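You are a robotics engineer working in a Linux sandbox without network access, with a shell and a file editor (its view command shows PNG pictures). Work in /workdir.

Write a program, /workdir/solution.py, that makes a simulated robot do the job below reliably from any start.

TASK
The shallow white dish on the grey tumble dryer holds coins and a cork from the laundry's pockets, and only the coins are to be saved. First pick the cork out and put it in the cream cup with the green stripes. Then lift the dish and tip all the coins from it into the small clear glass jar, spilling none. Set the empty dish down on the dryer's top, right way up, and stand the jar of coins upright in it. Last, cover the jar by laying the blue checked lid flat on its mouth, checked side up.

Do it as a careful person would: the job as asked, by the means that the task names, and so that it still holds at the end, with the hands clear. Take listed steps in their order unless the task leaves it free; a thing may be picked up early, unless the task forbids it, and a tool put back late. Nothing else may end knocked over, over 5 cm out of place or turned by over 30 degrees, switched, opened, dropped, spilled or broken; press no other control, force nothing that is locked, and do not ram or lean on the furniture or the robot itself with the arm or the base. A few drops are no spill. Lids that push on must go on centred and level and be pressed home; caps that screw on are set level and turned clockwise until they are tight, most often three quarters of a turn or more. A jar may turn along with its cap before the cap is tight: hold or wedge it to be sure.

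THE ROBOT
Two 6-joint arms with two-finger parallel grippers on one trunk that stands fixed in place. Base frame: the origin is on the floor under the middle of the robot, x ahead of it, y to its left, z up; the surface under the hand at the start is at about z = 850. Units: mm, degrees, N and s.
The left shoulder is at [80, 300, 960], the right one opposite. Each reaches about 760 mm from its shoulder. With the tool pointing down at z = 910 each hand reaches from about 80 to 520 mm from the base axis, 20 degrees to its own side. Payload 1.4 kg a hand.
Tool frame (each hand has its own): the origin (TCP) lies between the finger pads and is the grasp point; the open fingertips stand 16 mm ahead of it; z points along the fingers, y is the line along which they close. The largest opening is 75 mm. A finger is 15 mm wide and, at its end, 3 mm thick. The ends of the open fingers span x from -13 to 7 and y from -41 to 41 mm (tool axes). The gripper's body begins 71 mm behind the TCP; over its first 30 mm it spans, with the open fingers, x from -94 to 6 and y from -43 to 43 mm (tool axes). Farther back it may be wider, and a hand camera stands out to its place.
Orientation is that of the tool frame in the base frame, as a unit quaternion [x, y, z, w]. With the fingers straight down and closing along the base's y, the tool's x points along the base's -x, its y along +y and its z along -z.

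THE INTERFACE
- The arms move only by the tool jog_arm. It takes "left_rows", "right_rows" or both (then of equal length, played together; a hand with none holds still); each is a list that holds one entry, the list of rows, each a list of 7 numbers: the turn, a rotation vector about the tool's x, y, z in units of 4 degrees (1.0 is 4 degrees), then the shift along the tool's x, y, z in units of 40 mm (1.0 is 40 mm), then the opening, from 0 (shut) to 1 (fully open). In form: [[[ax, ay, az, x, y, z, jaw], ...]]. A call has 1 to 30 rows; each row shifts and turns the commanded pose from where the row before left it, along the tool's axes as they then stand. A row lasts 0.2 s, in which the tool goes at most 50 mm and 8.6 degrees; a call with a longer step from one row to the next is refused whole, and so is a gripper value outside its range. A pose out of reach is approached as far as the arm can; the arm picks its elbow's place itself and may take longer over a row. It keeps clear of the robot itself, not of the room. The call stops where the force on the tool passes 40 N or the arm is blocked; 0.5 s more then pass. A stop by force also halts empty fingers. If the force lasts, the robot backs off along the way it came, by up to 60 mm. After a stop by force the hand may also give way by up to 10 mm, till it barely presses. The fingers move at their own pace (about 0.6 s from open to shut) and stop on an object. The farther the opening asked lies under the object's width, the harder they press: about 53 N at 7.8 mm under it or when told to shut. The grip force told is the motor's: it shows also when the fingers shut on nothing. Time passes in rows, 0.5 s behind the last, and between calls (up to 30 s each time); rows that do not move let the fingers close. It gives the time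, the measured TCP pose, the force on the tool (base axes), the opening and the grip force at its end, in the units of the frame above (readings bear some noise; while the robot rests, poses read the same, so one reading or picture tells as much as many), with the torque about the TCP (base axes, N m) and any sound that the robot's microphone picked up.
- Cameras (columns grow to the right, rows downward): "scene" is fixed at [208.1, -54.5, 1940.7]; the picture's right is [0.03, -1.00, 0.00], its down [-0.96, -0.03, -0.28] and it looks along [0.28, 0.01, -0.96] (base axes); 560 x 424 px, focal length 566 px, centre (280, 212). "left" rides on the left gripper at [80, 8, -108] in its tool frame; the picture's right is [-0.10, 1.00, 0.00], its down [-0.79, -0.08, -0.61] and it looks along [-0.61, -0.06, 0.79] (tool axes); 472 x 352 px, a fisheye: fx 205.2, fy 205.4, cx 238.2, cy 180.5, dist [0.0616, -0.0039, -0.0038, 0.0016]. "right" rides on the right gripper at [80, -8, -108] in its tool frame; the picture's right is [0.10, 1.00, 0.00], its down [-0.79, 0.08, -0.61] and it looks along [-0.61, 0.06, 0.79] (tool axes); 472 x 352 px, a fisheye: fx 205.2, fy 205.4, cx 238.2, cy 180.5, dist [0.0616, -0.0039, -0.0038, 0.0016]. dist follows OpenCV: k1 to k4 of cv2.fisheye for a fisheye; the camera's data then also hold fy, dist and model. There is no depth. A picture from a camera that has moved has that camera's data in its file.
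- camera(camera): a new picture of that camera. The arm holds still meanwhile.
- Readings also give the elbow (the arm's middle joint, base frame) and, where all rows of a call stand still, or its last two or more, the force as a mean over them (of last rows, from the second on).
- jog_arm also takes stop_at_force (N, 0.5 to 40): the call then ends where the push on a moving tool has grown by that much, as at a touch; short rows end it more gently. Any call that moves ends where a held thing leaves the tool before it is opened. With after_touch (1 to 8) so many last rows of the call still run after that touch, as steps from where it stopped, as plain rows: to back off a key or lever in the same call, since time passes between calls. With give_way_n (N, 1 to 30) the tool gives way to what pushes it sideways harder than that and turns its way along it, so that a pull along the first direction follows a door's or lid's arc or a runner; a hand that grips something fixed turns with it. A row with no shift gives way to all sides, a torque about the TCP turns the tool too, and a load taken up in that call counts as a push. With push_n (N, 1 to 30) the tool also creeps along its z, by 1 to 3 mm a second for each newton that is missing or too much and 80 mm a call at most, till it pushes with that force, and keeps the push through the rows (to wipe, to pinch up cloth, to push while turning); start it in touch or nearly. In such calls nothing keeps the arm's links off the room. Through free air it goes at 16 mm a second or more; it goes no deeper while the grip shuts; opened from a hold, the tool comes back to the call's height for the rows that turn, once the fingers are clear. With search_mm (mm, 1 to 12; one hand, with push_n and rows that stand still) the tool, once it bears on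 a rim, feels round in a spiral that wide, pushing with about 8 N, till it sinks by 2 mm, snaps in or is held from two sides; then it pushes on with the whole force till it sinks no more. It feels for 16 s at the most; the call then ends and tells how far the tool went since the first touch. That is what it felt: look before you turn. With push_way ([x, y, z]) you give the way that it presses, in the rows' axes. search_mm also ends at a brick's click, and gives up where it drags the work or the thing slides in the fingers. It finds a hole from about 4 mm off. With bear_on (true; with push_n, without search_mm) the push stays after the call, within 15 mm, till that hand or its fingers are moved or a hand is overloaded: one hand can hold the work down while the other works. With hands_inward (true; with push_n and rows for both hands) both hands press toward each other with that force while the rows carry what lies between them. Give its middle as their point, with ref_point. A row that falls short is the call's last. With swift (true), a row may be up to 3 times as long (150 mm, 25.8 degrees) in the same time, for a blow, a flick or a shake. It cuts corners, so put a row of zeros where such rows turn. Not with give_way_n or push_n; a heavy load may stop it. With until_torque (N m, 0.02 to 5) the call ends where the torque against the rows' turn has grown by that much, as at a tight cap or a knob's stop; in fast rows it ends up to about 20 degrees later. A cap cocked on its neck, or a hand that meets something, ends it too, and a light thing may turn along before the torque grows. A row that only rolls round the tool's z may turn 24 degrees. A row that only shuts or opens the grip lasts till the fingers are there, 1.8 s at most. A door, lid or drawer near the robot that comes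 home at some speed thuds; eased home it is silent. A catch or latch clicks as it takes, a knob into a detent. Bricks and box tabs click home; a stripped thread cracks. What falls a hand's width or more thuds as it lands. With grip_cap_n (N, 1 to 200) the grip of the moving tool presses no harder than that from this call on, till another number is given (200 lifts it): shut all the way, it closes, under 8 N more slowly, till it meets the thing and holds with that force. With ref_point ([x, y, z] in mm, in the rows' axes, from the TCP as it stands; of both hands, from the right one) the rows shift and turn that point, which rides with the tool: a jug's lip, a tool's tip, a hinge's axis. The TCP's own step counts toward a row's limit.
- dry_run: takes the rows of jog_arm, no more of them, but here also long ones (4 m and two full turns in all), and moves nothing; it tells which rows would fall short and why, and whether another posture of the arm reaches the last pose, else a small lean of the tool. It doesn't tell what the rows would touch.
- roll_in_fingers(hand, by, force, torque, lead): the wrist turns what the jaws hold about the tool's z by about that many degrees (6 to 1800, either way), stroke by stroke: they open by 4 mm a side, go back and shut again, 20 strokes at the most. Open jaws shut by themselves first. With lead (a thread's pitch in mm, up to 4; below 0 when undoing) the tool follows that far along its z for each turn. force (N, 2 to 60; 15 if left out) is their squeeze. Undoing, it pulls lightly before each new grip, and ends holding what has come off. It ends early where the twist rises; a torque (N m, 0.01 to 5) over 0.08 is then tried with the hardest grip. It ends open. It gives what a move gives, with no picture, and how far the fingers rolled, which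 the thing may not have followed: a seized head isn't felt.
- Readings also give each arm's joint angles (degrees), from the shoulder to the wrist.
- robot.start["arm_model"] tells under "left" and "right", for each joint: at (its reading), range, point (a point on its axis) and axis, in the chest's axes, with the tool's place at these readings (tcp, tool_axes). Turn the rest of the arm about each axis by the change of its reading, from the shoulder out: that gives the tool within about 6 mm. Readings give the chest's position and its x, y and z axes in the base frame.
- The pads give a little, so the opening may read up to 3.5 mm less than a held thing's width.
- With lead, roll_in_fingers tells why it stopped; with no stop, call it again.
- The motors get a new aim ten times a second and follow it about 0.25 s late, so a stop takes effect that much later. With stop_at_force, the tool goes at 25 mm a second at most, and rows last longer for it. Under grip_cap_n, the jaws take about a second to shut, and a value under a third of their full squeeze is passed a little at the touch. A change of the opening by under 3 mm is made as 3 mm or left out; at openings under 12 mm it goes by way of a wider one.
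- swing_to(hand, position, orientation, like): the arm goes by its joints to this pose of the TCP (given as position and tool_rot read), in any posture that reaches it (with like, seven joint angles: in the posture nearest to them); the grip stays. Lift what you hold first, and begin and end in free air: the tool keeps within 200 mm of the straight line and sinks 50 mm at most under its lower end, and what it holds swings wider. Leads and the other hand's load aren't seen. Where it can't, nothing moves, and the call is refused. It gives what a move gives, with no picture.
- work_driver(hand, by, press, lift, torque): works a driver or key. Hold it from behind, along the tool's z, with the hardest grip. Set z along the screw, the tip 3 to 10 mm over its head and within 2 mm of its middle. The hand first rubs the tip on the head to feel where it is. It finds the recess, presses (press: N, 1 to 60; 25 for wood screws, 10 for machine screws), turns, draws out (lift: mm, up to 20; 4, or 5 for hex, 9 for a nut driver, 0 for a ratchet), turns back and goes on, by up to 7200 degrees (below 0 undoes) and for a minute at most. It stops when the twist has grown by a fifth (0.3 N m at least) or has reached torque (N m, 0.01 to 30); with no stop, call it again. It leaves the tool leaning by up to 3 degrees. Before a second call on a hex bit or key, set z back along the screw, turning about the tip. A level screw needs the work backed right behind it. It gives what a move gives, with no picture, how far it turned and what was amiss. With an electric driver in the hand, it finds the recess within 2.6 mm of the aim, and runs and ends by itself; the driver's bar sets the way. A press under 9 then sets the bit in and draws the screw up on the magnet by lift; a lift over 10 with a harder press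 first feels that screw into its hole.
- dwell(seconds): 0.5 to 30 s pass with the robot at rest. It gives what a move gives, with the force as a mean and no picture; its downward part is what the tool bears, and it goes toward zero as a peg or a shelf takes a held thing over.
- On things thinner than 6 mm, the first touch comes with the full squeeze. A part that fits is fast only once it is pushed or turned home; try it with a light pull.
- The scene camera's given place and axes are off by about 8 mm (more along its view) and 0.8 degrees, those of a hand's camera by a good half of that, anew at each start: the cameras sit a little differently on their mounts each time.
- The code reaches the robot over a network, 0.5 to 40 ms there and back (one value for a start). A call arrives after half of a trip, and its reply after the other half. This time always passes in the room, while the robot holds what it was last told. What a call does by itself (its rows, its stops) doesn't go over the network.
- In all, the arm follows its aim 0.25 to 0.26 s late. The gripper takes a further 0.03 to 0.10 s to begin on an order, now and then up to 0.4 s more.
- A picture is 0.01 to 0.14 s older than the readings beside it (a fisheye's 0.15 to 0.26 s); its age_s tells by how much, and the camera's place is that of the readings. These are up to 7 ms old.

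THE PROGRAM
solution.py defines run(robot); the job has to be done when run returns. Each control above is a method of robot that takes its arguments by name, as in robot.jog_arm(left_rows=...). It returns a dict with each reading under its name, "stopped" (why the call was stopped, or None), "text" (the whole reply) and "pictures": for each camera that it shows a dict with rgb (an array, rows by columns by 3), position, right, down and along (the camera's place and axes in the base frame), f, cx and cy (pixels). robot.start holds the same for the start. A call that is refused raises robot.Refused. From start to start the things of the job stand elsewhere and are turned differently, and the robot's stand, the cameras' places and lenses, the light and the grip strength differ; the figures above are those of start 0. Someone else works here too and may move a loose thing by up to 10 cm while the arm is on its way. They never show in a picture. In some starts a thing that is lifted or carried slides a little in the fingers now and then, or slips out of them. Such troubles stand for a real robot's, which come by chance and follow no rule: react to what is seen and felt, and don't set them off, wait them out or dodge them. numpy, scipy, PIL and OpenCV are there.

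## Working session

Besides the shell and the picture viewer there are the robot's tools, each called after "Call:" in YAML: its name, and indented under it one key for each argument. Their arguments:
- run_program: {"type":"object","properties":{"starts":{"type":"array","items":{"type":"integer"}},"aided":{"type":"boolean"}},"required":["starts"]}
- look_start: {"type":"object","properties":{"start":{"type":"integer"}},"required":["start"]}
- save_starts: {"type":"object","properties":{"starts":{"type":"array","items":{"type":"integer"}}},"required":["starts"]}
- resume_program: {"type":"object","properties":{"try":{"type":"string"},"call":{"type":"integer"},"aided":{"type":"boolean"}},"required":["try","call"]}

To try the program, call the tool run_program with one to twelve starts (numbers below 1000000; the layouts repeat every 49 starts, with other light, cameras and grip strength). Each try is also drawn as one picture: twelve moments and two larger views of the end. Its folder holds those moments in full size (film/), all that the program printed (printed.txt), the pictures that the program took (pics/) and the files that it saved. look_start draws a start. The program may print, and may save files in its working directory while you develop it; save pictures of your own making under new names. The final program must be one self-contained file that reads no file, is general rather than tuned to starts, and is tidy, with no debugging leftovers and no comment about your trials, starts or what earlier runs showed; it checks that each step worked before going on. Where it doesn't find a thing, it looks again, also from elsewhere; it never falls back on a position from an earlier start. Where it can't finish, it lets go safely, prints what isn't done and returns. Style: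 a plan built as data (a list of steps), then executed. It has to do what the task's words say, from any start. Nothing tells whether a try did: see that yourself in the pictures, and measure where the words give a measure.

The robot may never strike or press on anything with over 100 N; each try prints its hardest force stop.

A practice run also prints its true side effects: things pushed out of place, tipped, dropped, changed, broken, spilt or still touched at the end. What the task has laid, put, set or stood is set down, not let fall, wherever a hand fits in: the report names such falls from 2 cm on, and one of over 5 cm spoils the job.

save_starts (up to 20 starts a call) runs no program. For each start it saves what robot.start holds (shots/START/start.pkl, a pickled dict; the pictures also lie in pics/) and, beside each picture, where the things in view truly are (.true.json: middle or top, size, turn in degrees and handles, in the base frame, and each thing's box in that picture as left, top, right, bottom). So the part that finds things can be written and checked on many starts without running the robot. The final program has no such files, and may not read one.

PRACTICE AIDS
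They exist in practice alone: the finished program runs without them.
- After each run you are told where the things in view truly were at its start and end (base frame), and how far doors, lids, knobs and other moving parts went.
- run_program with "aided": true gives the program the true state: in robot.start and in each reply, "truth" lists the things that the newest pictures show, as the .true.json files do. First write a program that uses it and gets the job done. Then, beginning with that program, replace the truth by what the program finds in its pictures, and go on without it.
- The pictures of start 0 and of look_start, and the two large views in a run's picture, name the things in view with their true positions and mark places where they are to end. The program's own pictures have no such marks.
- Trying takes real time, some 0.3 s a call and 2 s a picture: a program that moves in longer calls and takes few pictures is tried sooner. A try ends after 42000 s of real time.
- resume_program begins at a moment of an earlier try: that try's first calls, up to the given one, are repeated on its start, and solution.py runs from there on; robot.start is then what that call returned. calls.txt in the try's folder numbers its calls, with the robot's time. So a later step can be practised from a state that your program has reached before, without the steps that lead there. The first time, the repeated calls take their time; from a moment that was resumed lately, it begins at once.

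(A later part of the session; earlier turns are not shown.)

View /tmp/m.png

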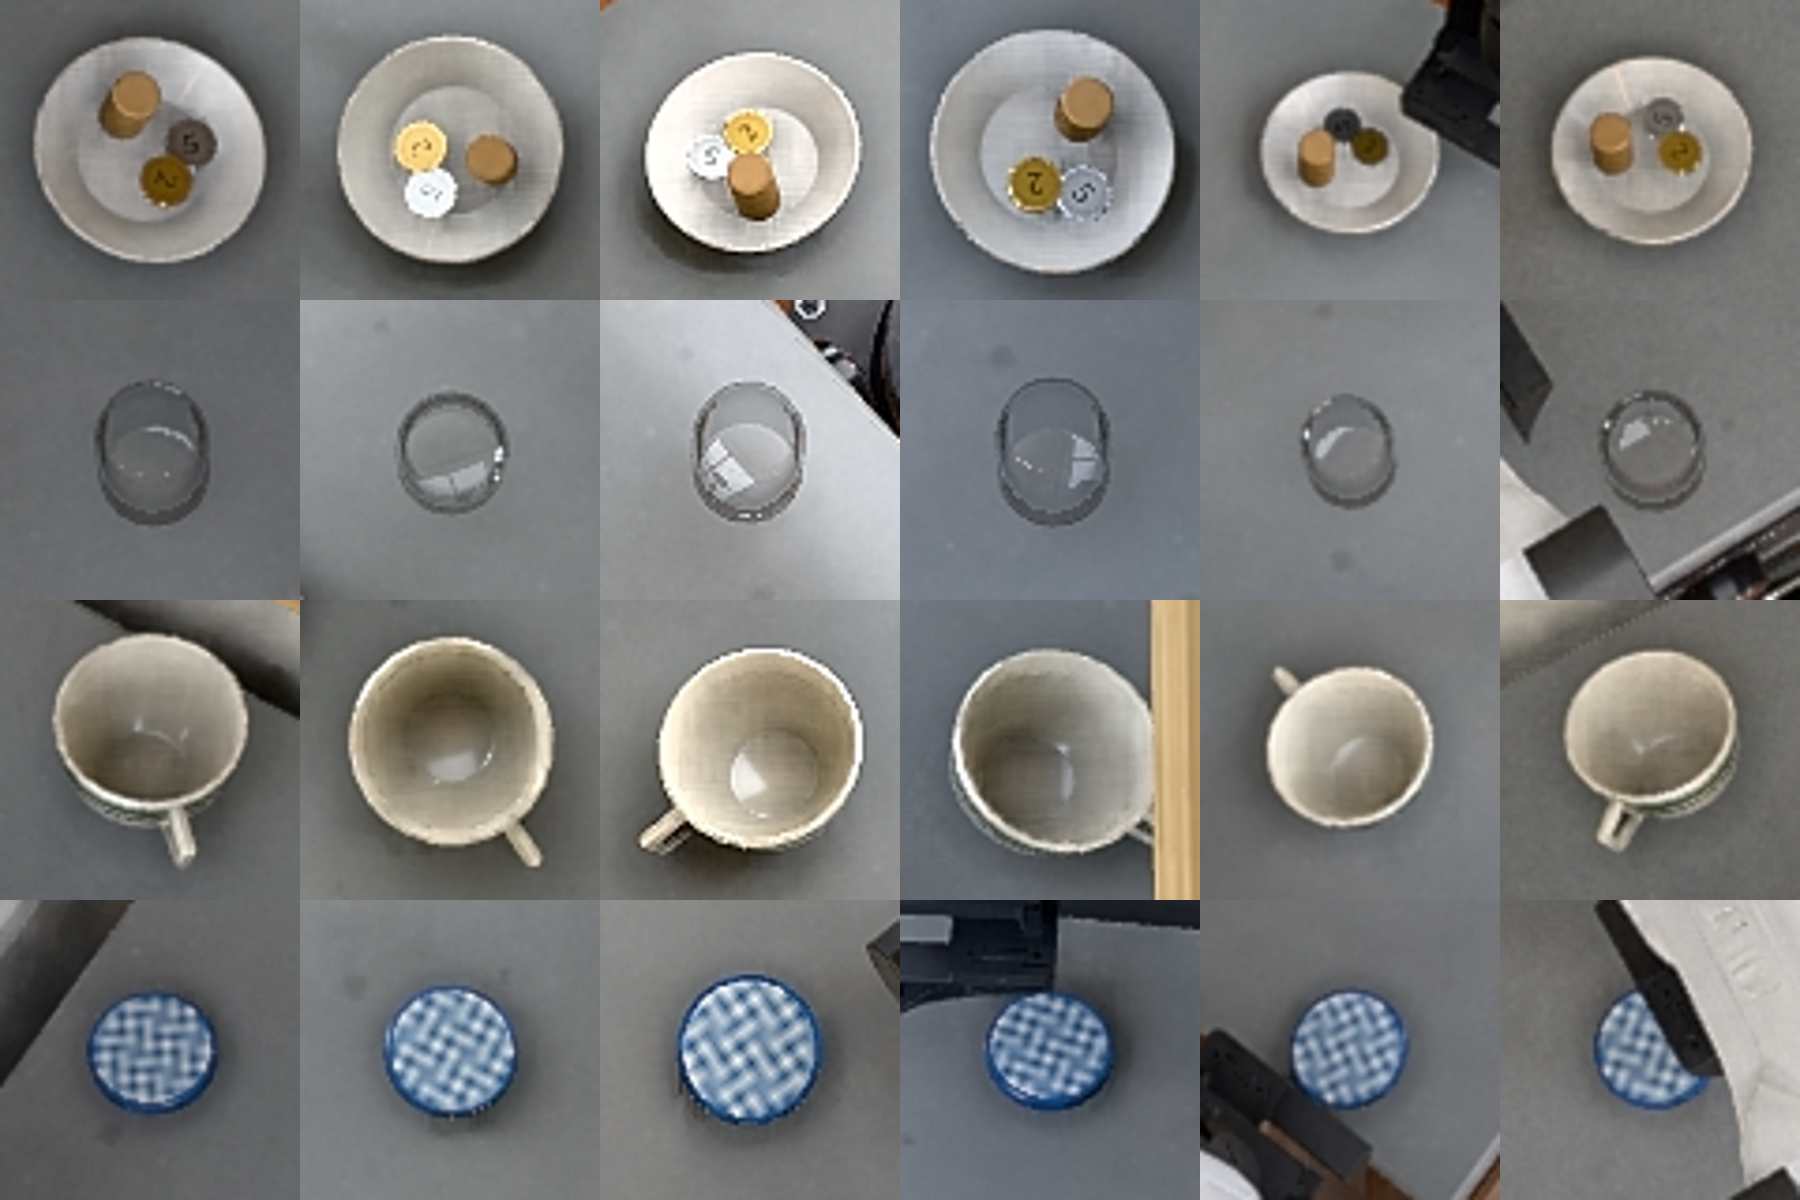

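View /tmp/m2.png

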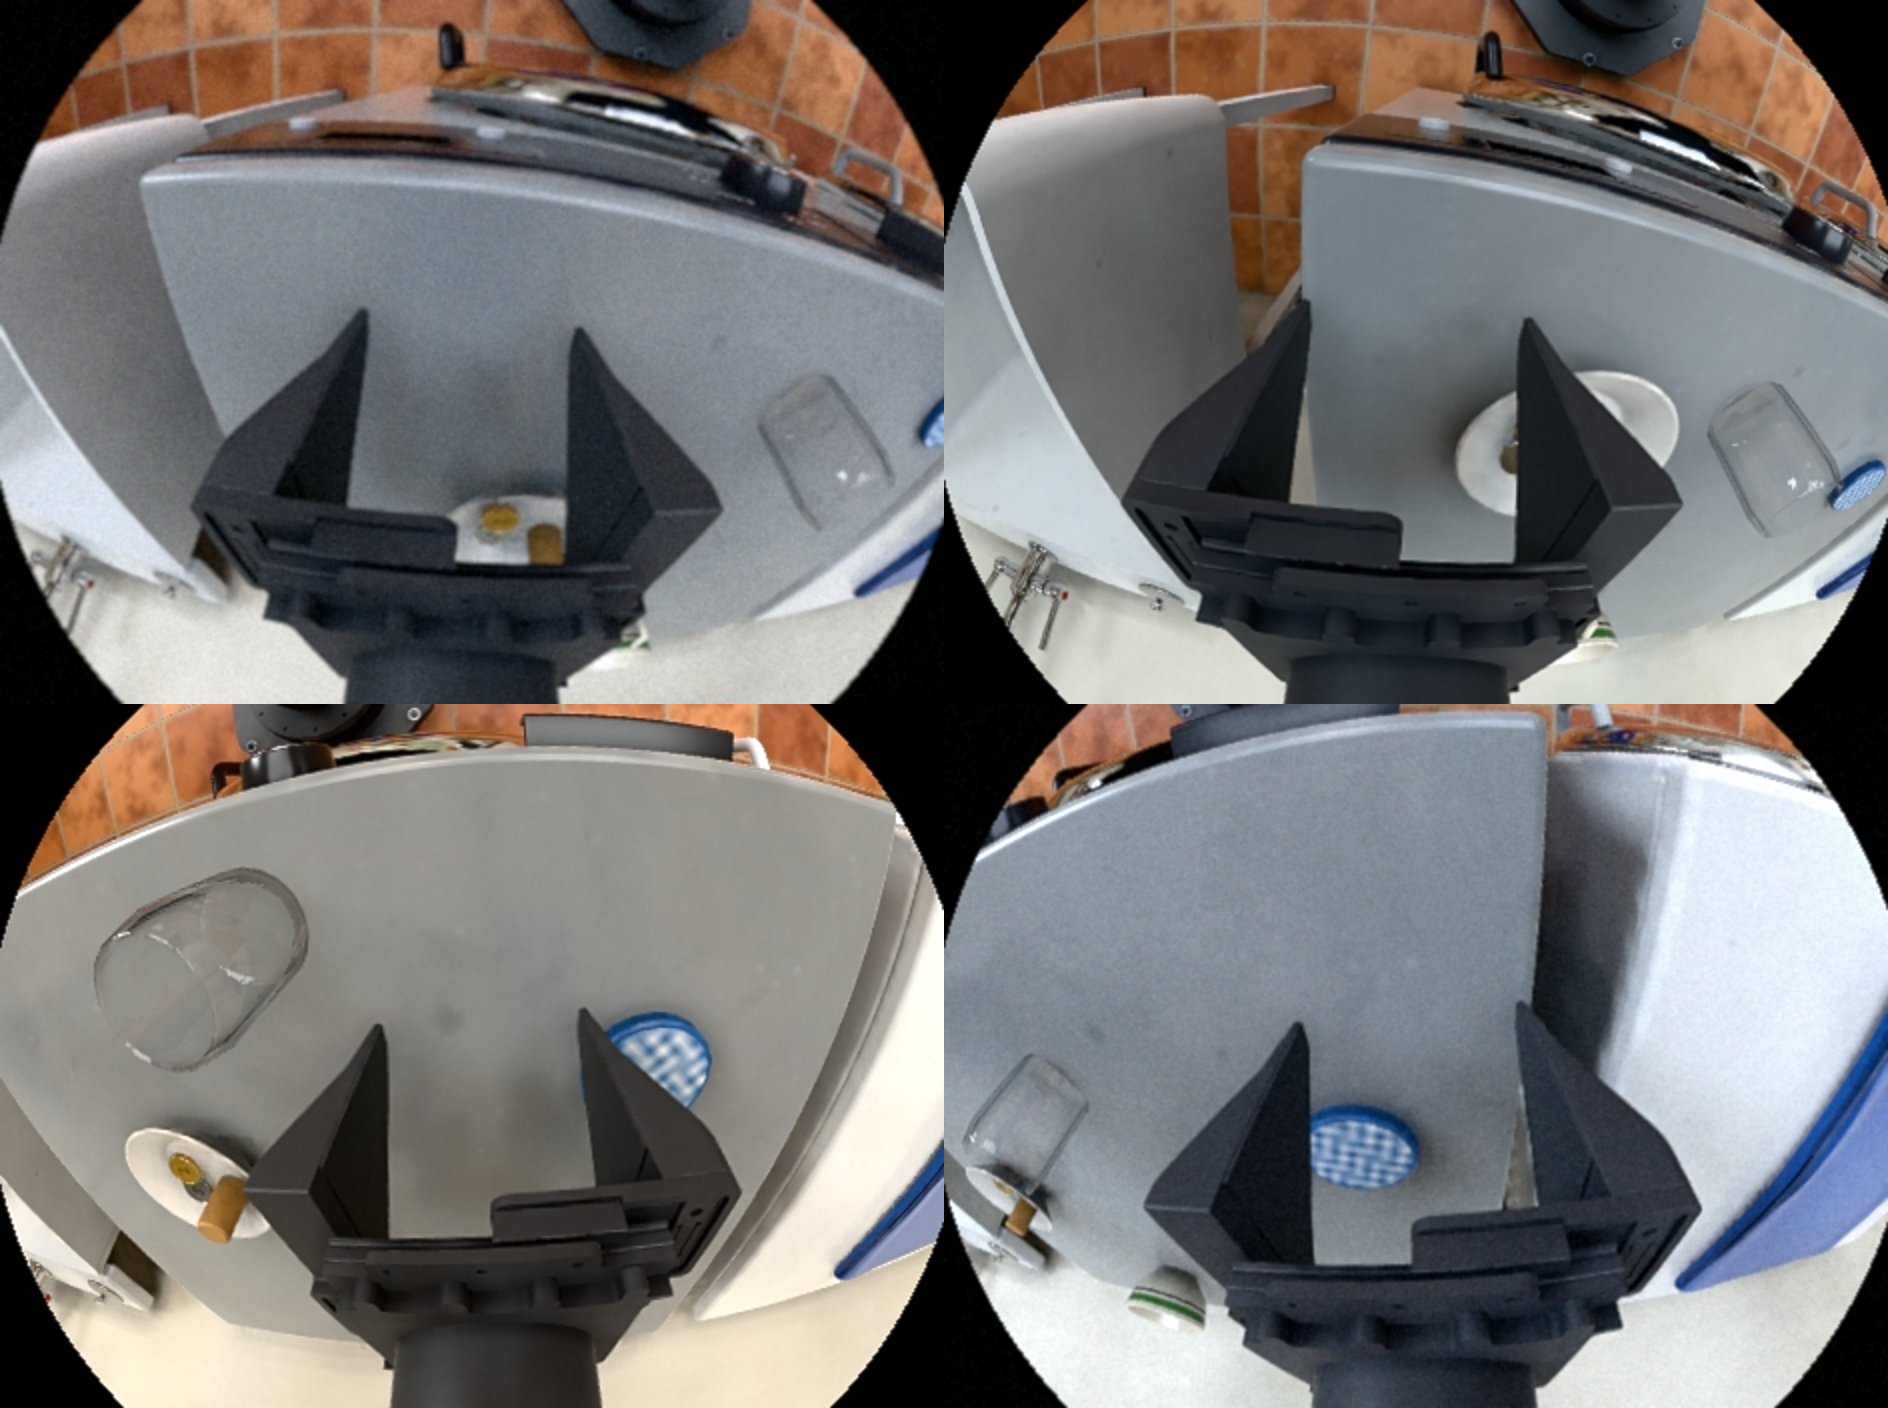

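```bash
mkdir -p /workdir/dev; cd /workdir; cat > dev/ov.py <<'E'
import numpy as np, cv2, json, pickle
def proj(p,P):
    R=np.array([p['right'],p['down'],p['along']]);X=(np.asarray(P,float)-p['position'])@R.T
    if p.get('model')=='fisheye':
        r=np.hypot(X[:,0],X[:,1]);th=np.arctan2(r,X[:,2]);k=p['dist']
        td=th*(1+k[0]*th**2+k[1]*th**4+k[2]*th**6+k[3]*th**8)
        return np.c_[p['cx']+p['f']*td*X[:,0]/r,p['cy']+p['fy']*td*X[:,1]/r]
    return np.c_[p['cx']+p['f']*X[:,0]/X[:,2],p['cy']+p['f']*X[:,1]/X[:,2]]
def circ(c,r,z,n=60):
    a=np.linspace(0,2*np.pi,n);return np.c_[c[0]+r*np.cos(a),c[1]+r*np.sin(a),np.full(n,z)]
def curves(T):
    C=[]
    for t in T:
        n=t['name']
        if n=='trinket dish':C+=[circ(t['centre'],55,874)]
        if n=='yoghurt jar':C+=[circ(t['centre'],27,918),circ(t['centre'],27,850)]
        if n=='spare jam lid':C+=[circ(t['centre'],32,860)]
        if n=='cork':C+=[circ(t['centre'],11.5,898)]
        if n=='rinsed cider cup':
            y=np.radians(t['yaw']);C+=[circ(np.array(t['centre'][:2])-12*np.array([np.cos(y),np.sin(y)]),47,909)]
        if n=='tumble dryer top':
            c=np.array(t['top']);K=[c+[a*275,b*290,0] for a,b in[(-1,-1),(-1,1),(1,1),(1,-1),(-1,-1)]]
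            C+=[np.linspace(K[i],K[i+1],40) for i in range(4)]
    return C
def draw(p,C,s=2):
    im=cv2.resize(p['rgb'],None,fx=s,fy=s,interpolation=cv2.INTER_CUBIC)
    for c in C:
        u=proj(p,c)*s
        cv2.polylines(im,[np.int32(np.clip(u,-5000,5000)*8)],False,(255,0,0),1,cv2.LINE_AA,3)
    return im
if __name__=='__main__':
    ims=[]
    for s,h in [(13,'right'),(12,'left'),(7,'left'),(19,'right'),(21,'right'),(11,'left')]:
        d=pickle.load(open(f'shots/{s}/start.pkl','rb'));T=json.load(open(f'shots/{s}/pics/000_scene.true.json'))['things']
        ims.append(draw(d['pictures'][h],curves(T),1.3))
    cv2.imwrite('/tmp/m.png',np.vstack([np.hstack(ims[:3]),np.hstack(ims[3:])])[...,::-1])
E
python3 dev/ov.py; python3 -c "
import json
for s in range(30):
    T=json.load(open(f'shots/{s}/pics/000_scene.true.json'))['things']
    d=[t for t in T if t['name']=='trinket dish'][0]['centre']
    print(s,[([t['centre'][0]-d[0],t['centre'][1]-d[1],t['centre'][2]],t['size'][0],t['tilt']) for t in T if t['name']=='coin'])
" | head -19
```

```text
0 [([-6.0, -14.0, 863.0], 24.0, 6), ([16.0, -16.0, 861.0], 24.0, 10)]
1 [([-6.0, -14.0, 863.0], 24.0, 6), ([16.0, -16.0, 861.0], 24.0, 10)]
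2 [([-6.0, -14.0, 863.0], 24.0, 6), ([16.0, -16.0, 861.0], 24.0, 10)]
3 [([-6.0, -14.0, 863.0], 24.0, 6), ([16.0, -16.0, 861.0], 24.0, 10)]
4 [([-6.0, -14.0, 863.0], 24.0, 6), ([16.0, -16.0, 861.0], 24.0, 10)]
5 [([-6.0, -14.0, 863.0], 24.0, 6), ([16.0, -16.0, 861.0], 24.0, 10)]
6 [([-6.0, -14.0, 863.0], 24.0, 6), ([16.0, -16.0, 861.0], 24.0, 10), ([-6.0, -15.0, 860.0], 24.0, 6)]
7 [([-6.0, -14.0, 863.0], 24.0, 6), ([16.0, -16.0, 861.0], 24.0, 10)]
8 [([-6.0, -14.0, 863.0], 24.0, 6), ([16.0, -16.0, 861.0], 24.0, 10)]
9 [([-6.0, -14.0, 863.0], 24.0, 6), ([16.0, -16.0, 861.0], 24.0, 10)]
10 [([-6.0, -14.0, 863.0], 24.0, 6), ([16.0, -16.0, 861.0], 24.0, 10)]
11 [([-6.0, -14.0, 863.0], 24.0, 6), ([16.0, -16.0, 861.0], 24.0, 10)]
12 [([-6.0, -14.0, 863.0], 24.0, 6), ([16.0, -16.0, 861.0], 24.0, 10)]
13 [([-6.0, -14.0, 863.0], 24.0, 6), ([16.0, -16.0, 861.0], 24.0, 10)]
14 [([-6.0, -14.0, 863.0], 24.0, 6), ([16.0, -16.0, 861.0], 24.0, 10)]
15 [([-6.0, -14.0, 863.0], 24.0, 6), ([16.0, -16.0, 861.0], 24.0, 10)]
16 [([-6.0, -14.0, 863.0], 24.0, 6), ([16.0, -16.0, 861.0], 24.0, 10)]
17 [([-6.0, -14.0, 863.0], 24.0, 6), ([16.0, -16.0, 861.0], 24.0, 10), ([-6.0, -15.0, 860.0], 24.0, 6)]
18 [([-6.0, -14.0, 863.0], 24.0, 6), ([16.0, -16.0, 861.0], 24.0, 10)]
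```

View /tmp/m.png

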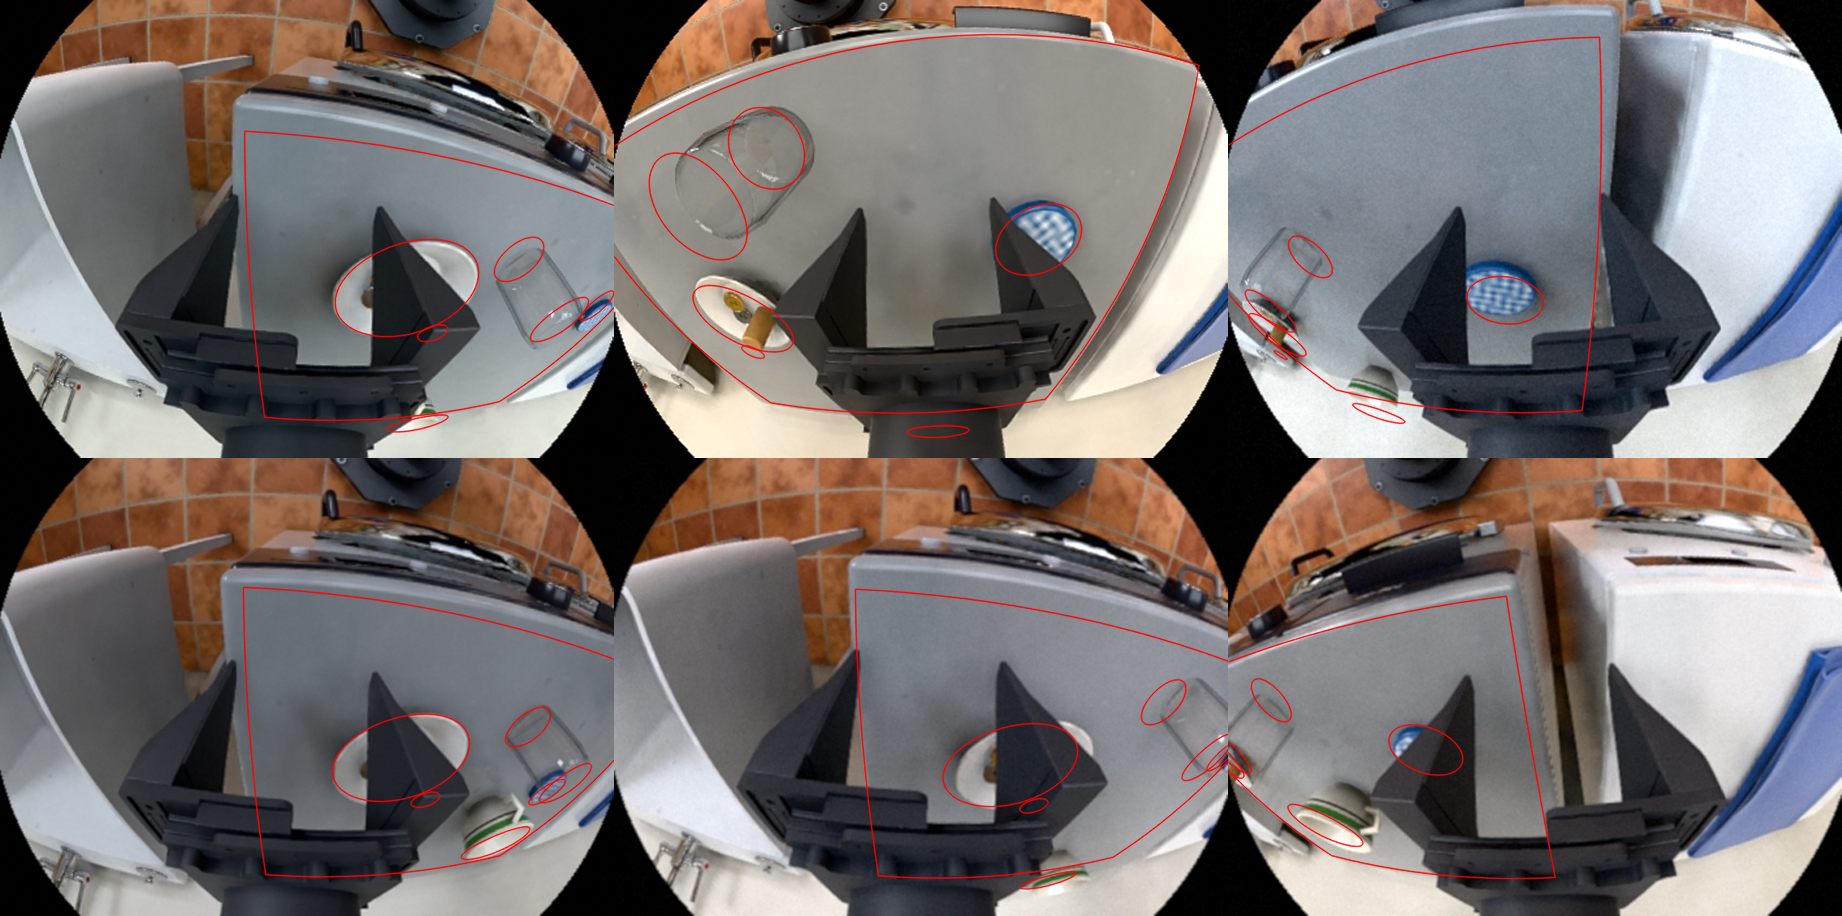

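```bash
cd /workdir; cat > dev/kin.py <<'E'
import numpy as np
from scipy.spatial.transform import Rotation as Rot
def pose(R,p):
    T=np.eye(4);T[:3,:3]=R;T[:3,3]=p;return T
def inv(T):
    return pose(T[:3,:3].T,-T[:3,:3].T@T[:3,3])
def rot(v): return Rot.from_rotvec(v,degrees=True).as_matrix()
def aim(yaw,pitch,roll=0):
    """tool z heads along yaw, pitch degrees below level; at roll 0 camera beneath"""
    return rot([0,0,yaw])@rot([0,90+pitch,0])@rot([0,0,roll])
def readpose(r,h): return pose(Rot.from_quat(r[h+'_tool_rot']).as_matrix(),r[h+'_position'])
def rows_between(A,B,jaw,mm=35,deg=7):
    d=inv(A)@B;rv=Rot.from_matrix(d[:3,:3]).as_rotvec(degrees=True)
    n=int(max(1,np.ceil(max(np.linalg.norm(rv)/deg,np.linalg.norm(d[:3,3])/mm))))
    out=[];P=A
    for i in range(1,n+1):
        Q=A@pose(rot(rv*i/n),d[:3,3]*i/n);s=inv(P)@Q
        out.append([*(rv/n/4),*(s[:3,3]/40),jaw]);P=Q
    return [[float(x) for x in r] for r in out]
E
cat dev/kin.py > solution.py; cat >> solution.py <<'E'
import pickle,time,os
def run(robot):
    print(os.getcwd(),[x for x in dir(robot) if not x.startswith('_')])
    log=[];r=robot.start;log.append(r)
    h='right'
    C=readpose(r,h)
    def err(r,T):
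        M=readpose(r,h);return np.round(M[:3,3]-T[:3,3],1),np.round(Rot.from_matrix(M[:3,:3]@T[:3,:3].T).as_rotvec(degrees=True),1)
    first=True
    for T in [pose(aim(0,90),[397,-300,980]),pose(aim(15,70),[520,-170,980]),pose(aim(15,70),[529,-152,935]),pose(aim(15,70),[529,-152,980]),pose(aim(30,60),[478,-25,980]),pose(aim(30,60),[478,-25,950]),pose(aim(30,60),[478,-25,990]),pose(aim(20,40),[640,-75,970]),pose(aim(15,40,90),[460,-190,960]),pose(aim(15,40,90),[440,-195,900]),pose(aim(15,40,90),[440,-195,960])]:
        t=time.time()
        r=robot.jog_arm(right_rows=[rows_between(C,T,1.0)]);C=T
        if first: print(r['text'],r.keys(),r['pictures'].keys())
        print('t',r['time_s'],round(time.time()-t,1),r['stopped'],err(r,T),r[h+'_joint angles'],r[h+'_wrist_force'],list(r['pictures']))
        log.append(r)
        r=robot.jog_arm(right_rows=[[[0,0,0,0,0,0,1.0]]]);print('   zero',r['time_s'],err(r,T),r[h+'_wrist_force'])
        t=time.time()
        r=robot.camera(camera='right');log.append(r)
        if first: print(r['text'],r.keys(),r['pictures'].keys(),time.time()-t)
        r=robot.camera(camera='scene');log.append(r)
        first=False
    print(robot.dry_run(right_rows=[[[0,0,0,0,0,10,1.0]]]))
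    pickle.dump(log,open('log.pkl','wb'))
E
```

```text
(no output)
```

Call:
run_program:
  starts: [4]
  aided: true

```text
start 4: the program ran to its end; ended at 24 s after 45 calls; force stops 0; side effects: none; picture: runs/003_start4/film.png
truly, at the start (base frame, mm): cork middle [529.0, -152.0, 878.0], turned -90.0 degrees; rinsed cider cup middle [655.0, -72.0, 879.0], turned 17.0 degrees; trinket dish middle [517.0, -170.0, 862.0], turned -90.0 degrees; yoghurt jar middle [478.0, -25.0, 884.0], turned 180.0 degrees; coin middle [511.0, -184.0, 863.0], turned -170.0 degrees; coin middle [533.0, -186.0, 861.0], turned -51.0 degrees; tumble dryer top top [635.0, 0.0, 850.0], turned -90.0 degrees; spare jam lid middle [502.0, 118.0, 855.0], turned 35.0 degrees; tumble dryer start button middle [344.0, -255.0, 760.0], slid to -0.0 (shut 0.0, open 2.0); washing machine start button middle [354.0, 395.0, 760.0], slid to -0.0 (shut 0.0, open 2.0); tumble dryer water tank middle [418.0, 188.0, 768.0], slid to 0.0 (shut 0.0, open 200.0); tumble dryer power button middle [344.0, -150.0, 760.0], slid to -0.0 (shut 0.0, open 2.0); washing machine power button middle [354.0, 500.0, 760.0], slid to -0.0 (shut 0.0, open 2.0); tumble dryer program dial middle [336.0, 5.0, 776.0], turned to 0.0 degrees (shut 0.0, open 315.0); washing machine program dial middle [346.0, 655.0, 776.0], turned to 0.0 degrees (shut 0.0, open 315.0); guest towel middle [620.0, 650.0, 861.0], its own corners [[404.0, 776.0, 853.0], [405.0, 768.0, 859.0], [402.0, 763.0, 864.0], [420.0, 770.0, 870.0]], 26% lying open
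truly, at the end (base frame, mm): cork middle [529.0, -152.0, 878.0], turned -90.0 degrees; rinsed cider cup middle [655.0, -72.0, 879.0], turned 17.0 degrees; trinket dish middle [517.0, -170.0, 862.0], turned -90.0 degrees; yoghurt jar middle [478.0, -25.0, 884.0], turned 180.0 degrees; coin middle [511.0, -184.0, 863.0], turned -170.0 degrees; coin middle [533.0, -186.0, 861.0], turned -51.0 degrees; tumble dryer top top [635.0, 0.0, 850.0], turned -90.0 degrees; spare jam lid middle [502.0, 118.0, 855.0], turned 35.0 degrees; washing machine start button middle [354.0, 395.0, 760.0], slid to -0.0 (shut 0.0, open 2.0); tumble dryer water tank middle [418.0, 188.0, 768.0], slid to 0.0 (shut 0.0, open 200.0); tumble dryer power button middle [344.0, -150.0, 760.0], slid to -0.0 (shut 0.0, open 2.0); tumble dryer start button middle [344.0, -255.0, 760.0], slid to -0.0 (shut 0.0, open 2.0); washing machine power button middle [354.0, 500.0, 760.0], slid to -0.0 (shut 0.0, open 2.0); tumble dryer program dial middle [336.0, 5.0, 776.0], turned to 0.0 degrees (shut 0.0, open 315.0); washing machine program dial middle [346.0, 655.0, 776.0], turned to 0.0 degrees (shut 0.0, open 315.0); guest towel middle [620.0, 650.0, 861.0], its own corners [[404.0, 776.0, 853.0], [405.0, 768.0, 859.0], [402.0, 763.0, 864.0], [420.0, 770.0, 870.0]], 26% lying open
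truly, parts that move: tumble dryer start button slides from 0 (shut) to 2 (open) mm: -0 at the start, -0 to -0 on the way, -0 at the end; washing machine start button slides from 0 (shut) to 2 (open) mm: -0 at the start, -0 to -0 on the way, -0 at the end; tumble dryer water tank slides from 0 (shut) to 200 (open) mm: 0 at the start, 0 to 0 on the way, 0 at the end; tumble dryer power button slides from 0 (shut) to 2 (open) mm: -0 at the start, -0 to -0 on the way, -0 at the end; washing machine power button slides from 0 (shut) to 2 (open) mm: -0 at the start, -0 to -0 on the way, -0 at the end; tumble dryer program dial turns from 0 (shut) to 315 (open) degrees: 0 at the start, 0 to 0 on the way, 0 at the end; washing machine program dial turns from 0 (shut) to 315 (open) degrees: 0 at the start, 0 to 0 on the way, 0 at the end
ish', 'centre': [517.0, -170.0, 862.0], 'size': [110.0, 110.0, 24.0], 'yaw': -90.0, 'tilt': 0, 'foot_top_z': [850.0, 874.0]}, {'name': 'yoghurt jar', 'centre': [478.0, -25.0, 884.0], 'size': [54.0, 54.0, 68.0], 'yaw': 180.0, 'tilt': 0, 'foot_top_z': [850.0, 918.0]}, {'name': 'coin', 'centre': [511.0, -184.0, 863.0], 'size': [24.0, 24.0, 2.0], 'yaw': -170.0, 'tilt': 6, 'foot_top_z': [860.0, 865.0]}, {'name': 'coin', 'centre': [533.0, -186.0, 861.0], 'size': [24.0, 24.0, 2.0], 'yaw': -51.0, 'tilt': 10, 'foot_top_z': [857.0, 865.0]}, {'name': 'tumble dryer top', 'top': [635.0, 0.0, 850.0], 'size': [580.0, 550.0], 'yaw': -90.0}, {'name': 'spare jam lid', 'centre': [502.0, 118.0, 855.0], 'size': [66.0, 63.0, 10.0], 'yaw': 35.0, 'tilt': 0, 'foot_top_z': [850.0, 860.0]}, {'name': 'washing machine start button', 'centre': [354.0, 395.0, 760.0], 'handles': [[352.0, 395.0, 760.0]], 'moves': 'slides', 'axis': [1.0, 0.0, 0.0], 'now': -0.0, 'shut_open': [0.0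, 2.0]}, {'name': 'tumble dryer water tank', 'centre': [418.0, 188.0, 768.0], 'handles': [[322.0, 190.0, 751.0]], 'moves': 'slides', 'axis': [-1.0, 0.0, 0.0], 'now': 0.0, 'shut_open': [0.0, 200.0]}, {'name': 'tumble dryer power button', 'centre': [344.0, -150.0, 760.0], 'handles': [[342.0, -150.0, 760.0]], 'moves': 'slides', 'axis': [1.0, 0.0, 0.0], 'now': -0.0, 'shut_open': [0.0, 2.0]}, {'name': 'tumble dryer start button', 'centre': [344.0, -255.0, 760.0], 'handles': [[342.0, -255.0, 760.0]], 'moves': 'slides', 'axis': [1.0, 0.0, 0.0], 'now': -0.0, 'shut_open': [0.0, 2.0]}, {'name': 'washing machine power button', 'centre': [354.0, 500.0, 760.0], 'handles': [[352.0, 500.0, 760.0]], 'moves': 'slides', 'axis': [1.0, 0.0, 0.0], 'now': -0.0, 'shut_open': [0.0, 2.0]}, {'name': 'tumble dryer program dial', 'centre': [336.0, 5.0, 776.0], 'handles': [[334.0, 5.0, 776.0]], 'moves': 'turns', 'axis': [1.0, 0.0, 0.0], 'pivot': [346.0, 5.0, 776.0], 'now': 0.0, 'shut_open': [0.0, 315.0]}, {'name': 'washing machine program dial', 'centre': [346.0, 655.0, 776.0], 'handles': [[344.0, 655.0, 776.0]], 'moves': 'turns', 'axis': [1.0, 0.0, 0.0], 'pivot': [356.0, 655.0, 776.0], 'now': 0.0, 'shut_open': [0.0, 315.0]}, {'name': 'guest towel', 'centre': [620.0, 650.0, 861.0], 'corners': [[831.0, 526.0, 859.0], [836.0, 774.0, 866.0], [404.0, 776.0, 853.0], [408.0, 527.0, 853.0]], 'top_z': 878.0, 'own_corners': [[404.0, 776.0, 853.0], [405.0, 768.0, 859.0], [402.0, 763.0, 864.0], [420.0, 770.0, 870.0]], 'lies_open': 0.26}], 'pictures': {}}
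```

```bash
cd /workdir; ls runs/003_start4 runs/003_start4/pics | head -30; cut -c1-420 runs/003_start4/printed.txt | grep -v '^left\|^chest'; head -5 runs/003_start4/calls.txt | cut -c1-200
```

```text
runs/003_start4:
calls.txt
film
film.png
log.pkl
pics
printed.txt
solution.py

runs/003_start4/pics:
000_left.json
000_left.png
000_right.json
000_right.png
000_scene.json
000_scene.png
003_right.json
003_right.png
004_scene.json
004_scene.png
007_right.json
007_right.png
008_scene.json
008_scene.png
011_right.json
011_right.png
012_scene.json
012_scene.png
015_right.json
015_right.png
/workdir/runs/003_start4 ['Refused', 'start']
time_s: 1.1
right_position: [396.5, -299.9, 976.1]
right_tool_rot: [-0.001, 1.0, 0.003, -0.008]
right_wrist_force: [-3.0, 0.2, -3.7]
right_moment: [0.03, -0.04, 0.01]
right_grip_width: 74.9
right_grip_force: 0.1
right_joint angles: [-0.1, 25.2, 0.0, 74.8, 81.0, 89.7, -0.2]
right_elbow: [192.2, -299.9, 1198.9]
right joints allow a turn about the tool's z of: [120.0, -120.0]
t 1.1 1.5 None (array([-0.5,  0.1, -3.9]), array([0.3, 0.9, 0.1])) [-0.1, 25.2, 0.0, 74.8, 81.0, 89.7, -0.2] [-3.0, 0.2, -3.7] []
   zero 1.9 (array([-0.4,  0.1, -3.8]), array([0.3, 0.8, 0.1])) [-0.9, -0.3, -1.6]
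taken dict_keys(['stopped', 'text', 'taken', 'truth', 'pictures']) dict_keys(['right']) 0.7975869178771973
t 3.8 2.5 None (array([-2.1, -1.5,  2.3]), array([ 0.6,  0.1, -0.4])) [15.5, 40.0, 0.0, 49.9, 70.1, 89.8, 1.0] [-11.9, -3.9, -5.4] []
   zero 4.5 (array([-2. , -1.6,  2.6]), array([ 0.6,  0.1, -0.4])) [-6.2, -2.5, -3.2]
t 5.5 1.2 None (array([ 0.2, -0.9,  8. ]), array([ 0.7, -0.7, -0.1])) [17.3, 42.1, 0.0, 55.5, 61.7, 90.4, 2.4] [2.9, 1.1, 2.5] []
   zero 6.2 (array([ 0.2, -0.9,  8. ]), array([ 0.7, -0.7, -0.1])) [0.8, 0.0, 1.9]
t 7.2 1.3 None (array([ 0.5, -0.6,  3.5]), array([ 0.6, -0.3, -0.1])) [17.3, 46.2, 0.0, 38.8, 74.6, 90.4, 2.4] [-14.4, -5.1, -7.1] []
   zero 8.0 (array([ 1. , -0.4,  3.9]), array([ 0.6, -0.4,  0. ])) [-1.4, -0.7, -0.8]
t 9.3 1.8 None (array([ 0.2, -0.8, -4.7]), array([-0.1,  0.8,  0. ])) [33.4, 34.8, 0.0, 62.1, 53.9, 91.3, 3.1] [1.5, 0.2, 0.1] []
   zero 10.1 (array([-0.4, -0.4, -4.3]), array([-0.1,  0.9,  0.2])) [4.4, 2.3, 2.1]
t 10.9 1.0 None (array([-0.4, -0.1, -1.9]), array([-0.1,  0.8,  0. ])) [33.5, 34.4, 0.0, 69.0, 47.4, 91.3, 3.1] [5.2, 2.9, 2.2] []
   zero 11.6 (array([-0.5, -0.2, -1.9]), array([-0.1,  0.9,  0. ])) [4.4, 3.0, 0.5]
t 12.6 1.3 None (array([-0.8,  0.2,  1.1]), array([0.2, 0.3, 0.2])) [33.6, 34.5, 0.0, 59.3, 56.3, 91.4, 3.1] [-6.4, -6.6, -3.7] []
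   zero 13.3 (array([-0.6, -0.1,  1.3]), array([0.3, 0.2, 0.1])) [-3.3, -2.7, -3.2]
t 15.1 2.4 None (array([0.2, 1.3, 5.3]), array([ 0.3, -0.3, -0.1])) [21.5, 47.5, 0.0, 50.7, 31.4, 91.2, 1.2] [8.2, 3.8, 3.3] []
   zero 15.8 (array([0.6, 1.2, 4.5]), array([ 0.2, -0.3, -0.1])) [2.2, 1.7, 2.0]
t 19.2 4.4 None (array([ 0.1,  1.7, -1.6]), array([-0.1,  0.5, -0.1])) [7.2, -2.6, 0.0, 132.0, 1.4, 84.1, 85.0] [4.9, 1.7, 0.6] []
   zero 20.0 (array([ 0.1,  1.7, -1.8]), array([-0.1,  0.5, -0.1])) [3.5, 1.0, -0.1]
t 21.0 1.3 None (array([1.5, 0.5, 3.1]), array([ 0.3, -0.2, -0.4])) [6.4, 1.1, 0.0, 144.2, -15.4, 83.6, 84.9] [-0.1, 0.8, 2.5] []
   zero 21.7 (array([1.4, 0.5, 3. ]), array([ 0.3, -0.2, -0.4])) [1.1, 0.6, 2.1]
t 22.7 1.2 None (array([-1.3, -0.1, -7. ]), array([ 0.3,  0.7, -0.4])) [6.3, -7.0, 0.0, 137.3, 0.6, 83.5, 84.9] [-1.1, 0.5, -3.6] []
   zero 23.4 (array([-1.6,  0.1, -7.1]), array([ 0.2,  0.7, -0.4])) [-0.8, 0.2, -2.5]
{'stopped': None, 'text': 'every row is in reach', 'every row is in reach': '', 'truth': [{'name': 'cork', 'centre': [529.0, -152.0, 878.0], 'size': [23.0, 23.0, 40.0], 'yaw': -90.0, 'tilt': 0, 'foot_top_z': [858.0, 898.0]}, {'name': 'rinsed cider cup', 'centre': [655.0, -72.0, 879.0], 'size': [118.0, 94.0, 59.0], 'yaw': 17.0, 'tilt': 0, 'foot_top_z': [850.0, 909.0]}, {'name': 'trinket dish', 'centre': [517.0, -170.0
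1 1.1 s jog_arm
2 1.9 s jog_arm
3 1.9 s camera
4 1.9 s camera
5 3.8 s jog_arm
```

View /workdir/runs/003_start4/film.png

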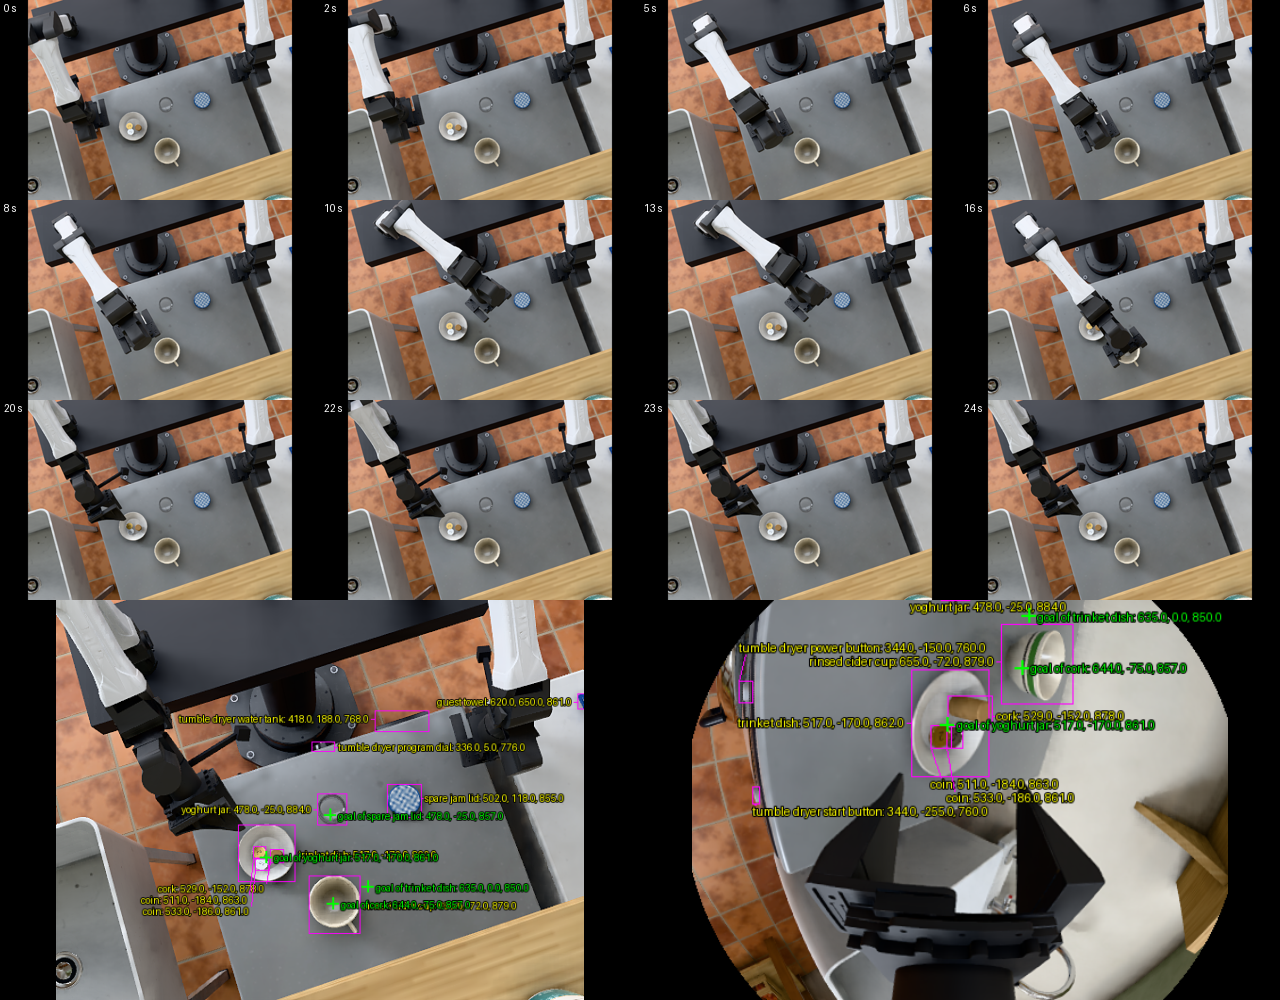

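```bash
cd /workdir; cat > /tmp/a.py <<'E'
import sys;sys.path.insert(0,'dev')
from ov import *
L=pickle.load(open('runs/003_start4/log.pkl','rb'))
T=L[0]['truth']
ims=[draw(r['pictures']['right'],curves(T),1.4) for r in L if 'right' in r['pictures']]
ims=[ims[i] for i in (1,2,3,5,6,7,8,9,10)]
cv2.imwrite('/tmp/m.png',np.vstack([np.hstack(ims[i:i+3]) for i in (0,3,6)])[...,::-1])
E
python3 /tmp/a.py
```

```text
(no output)
```

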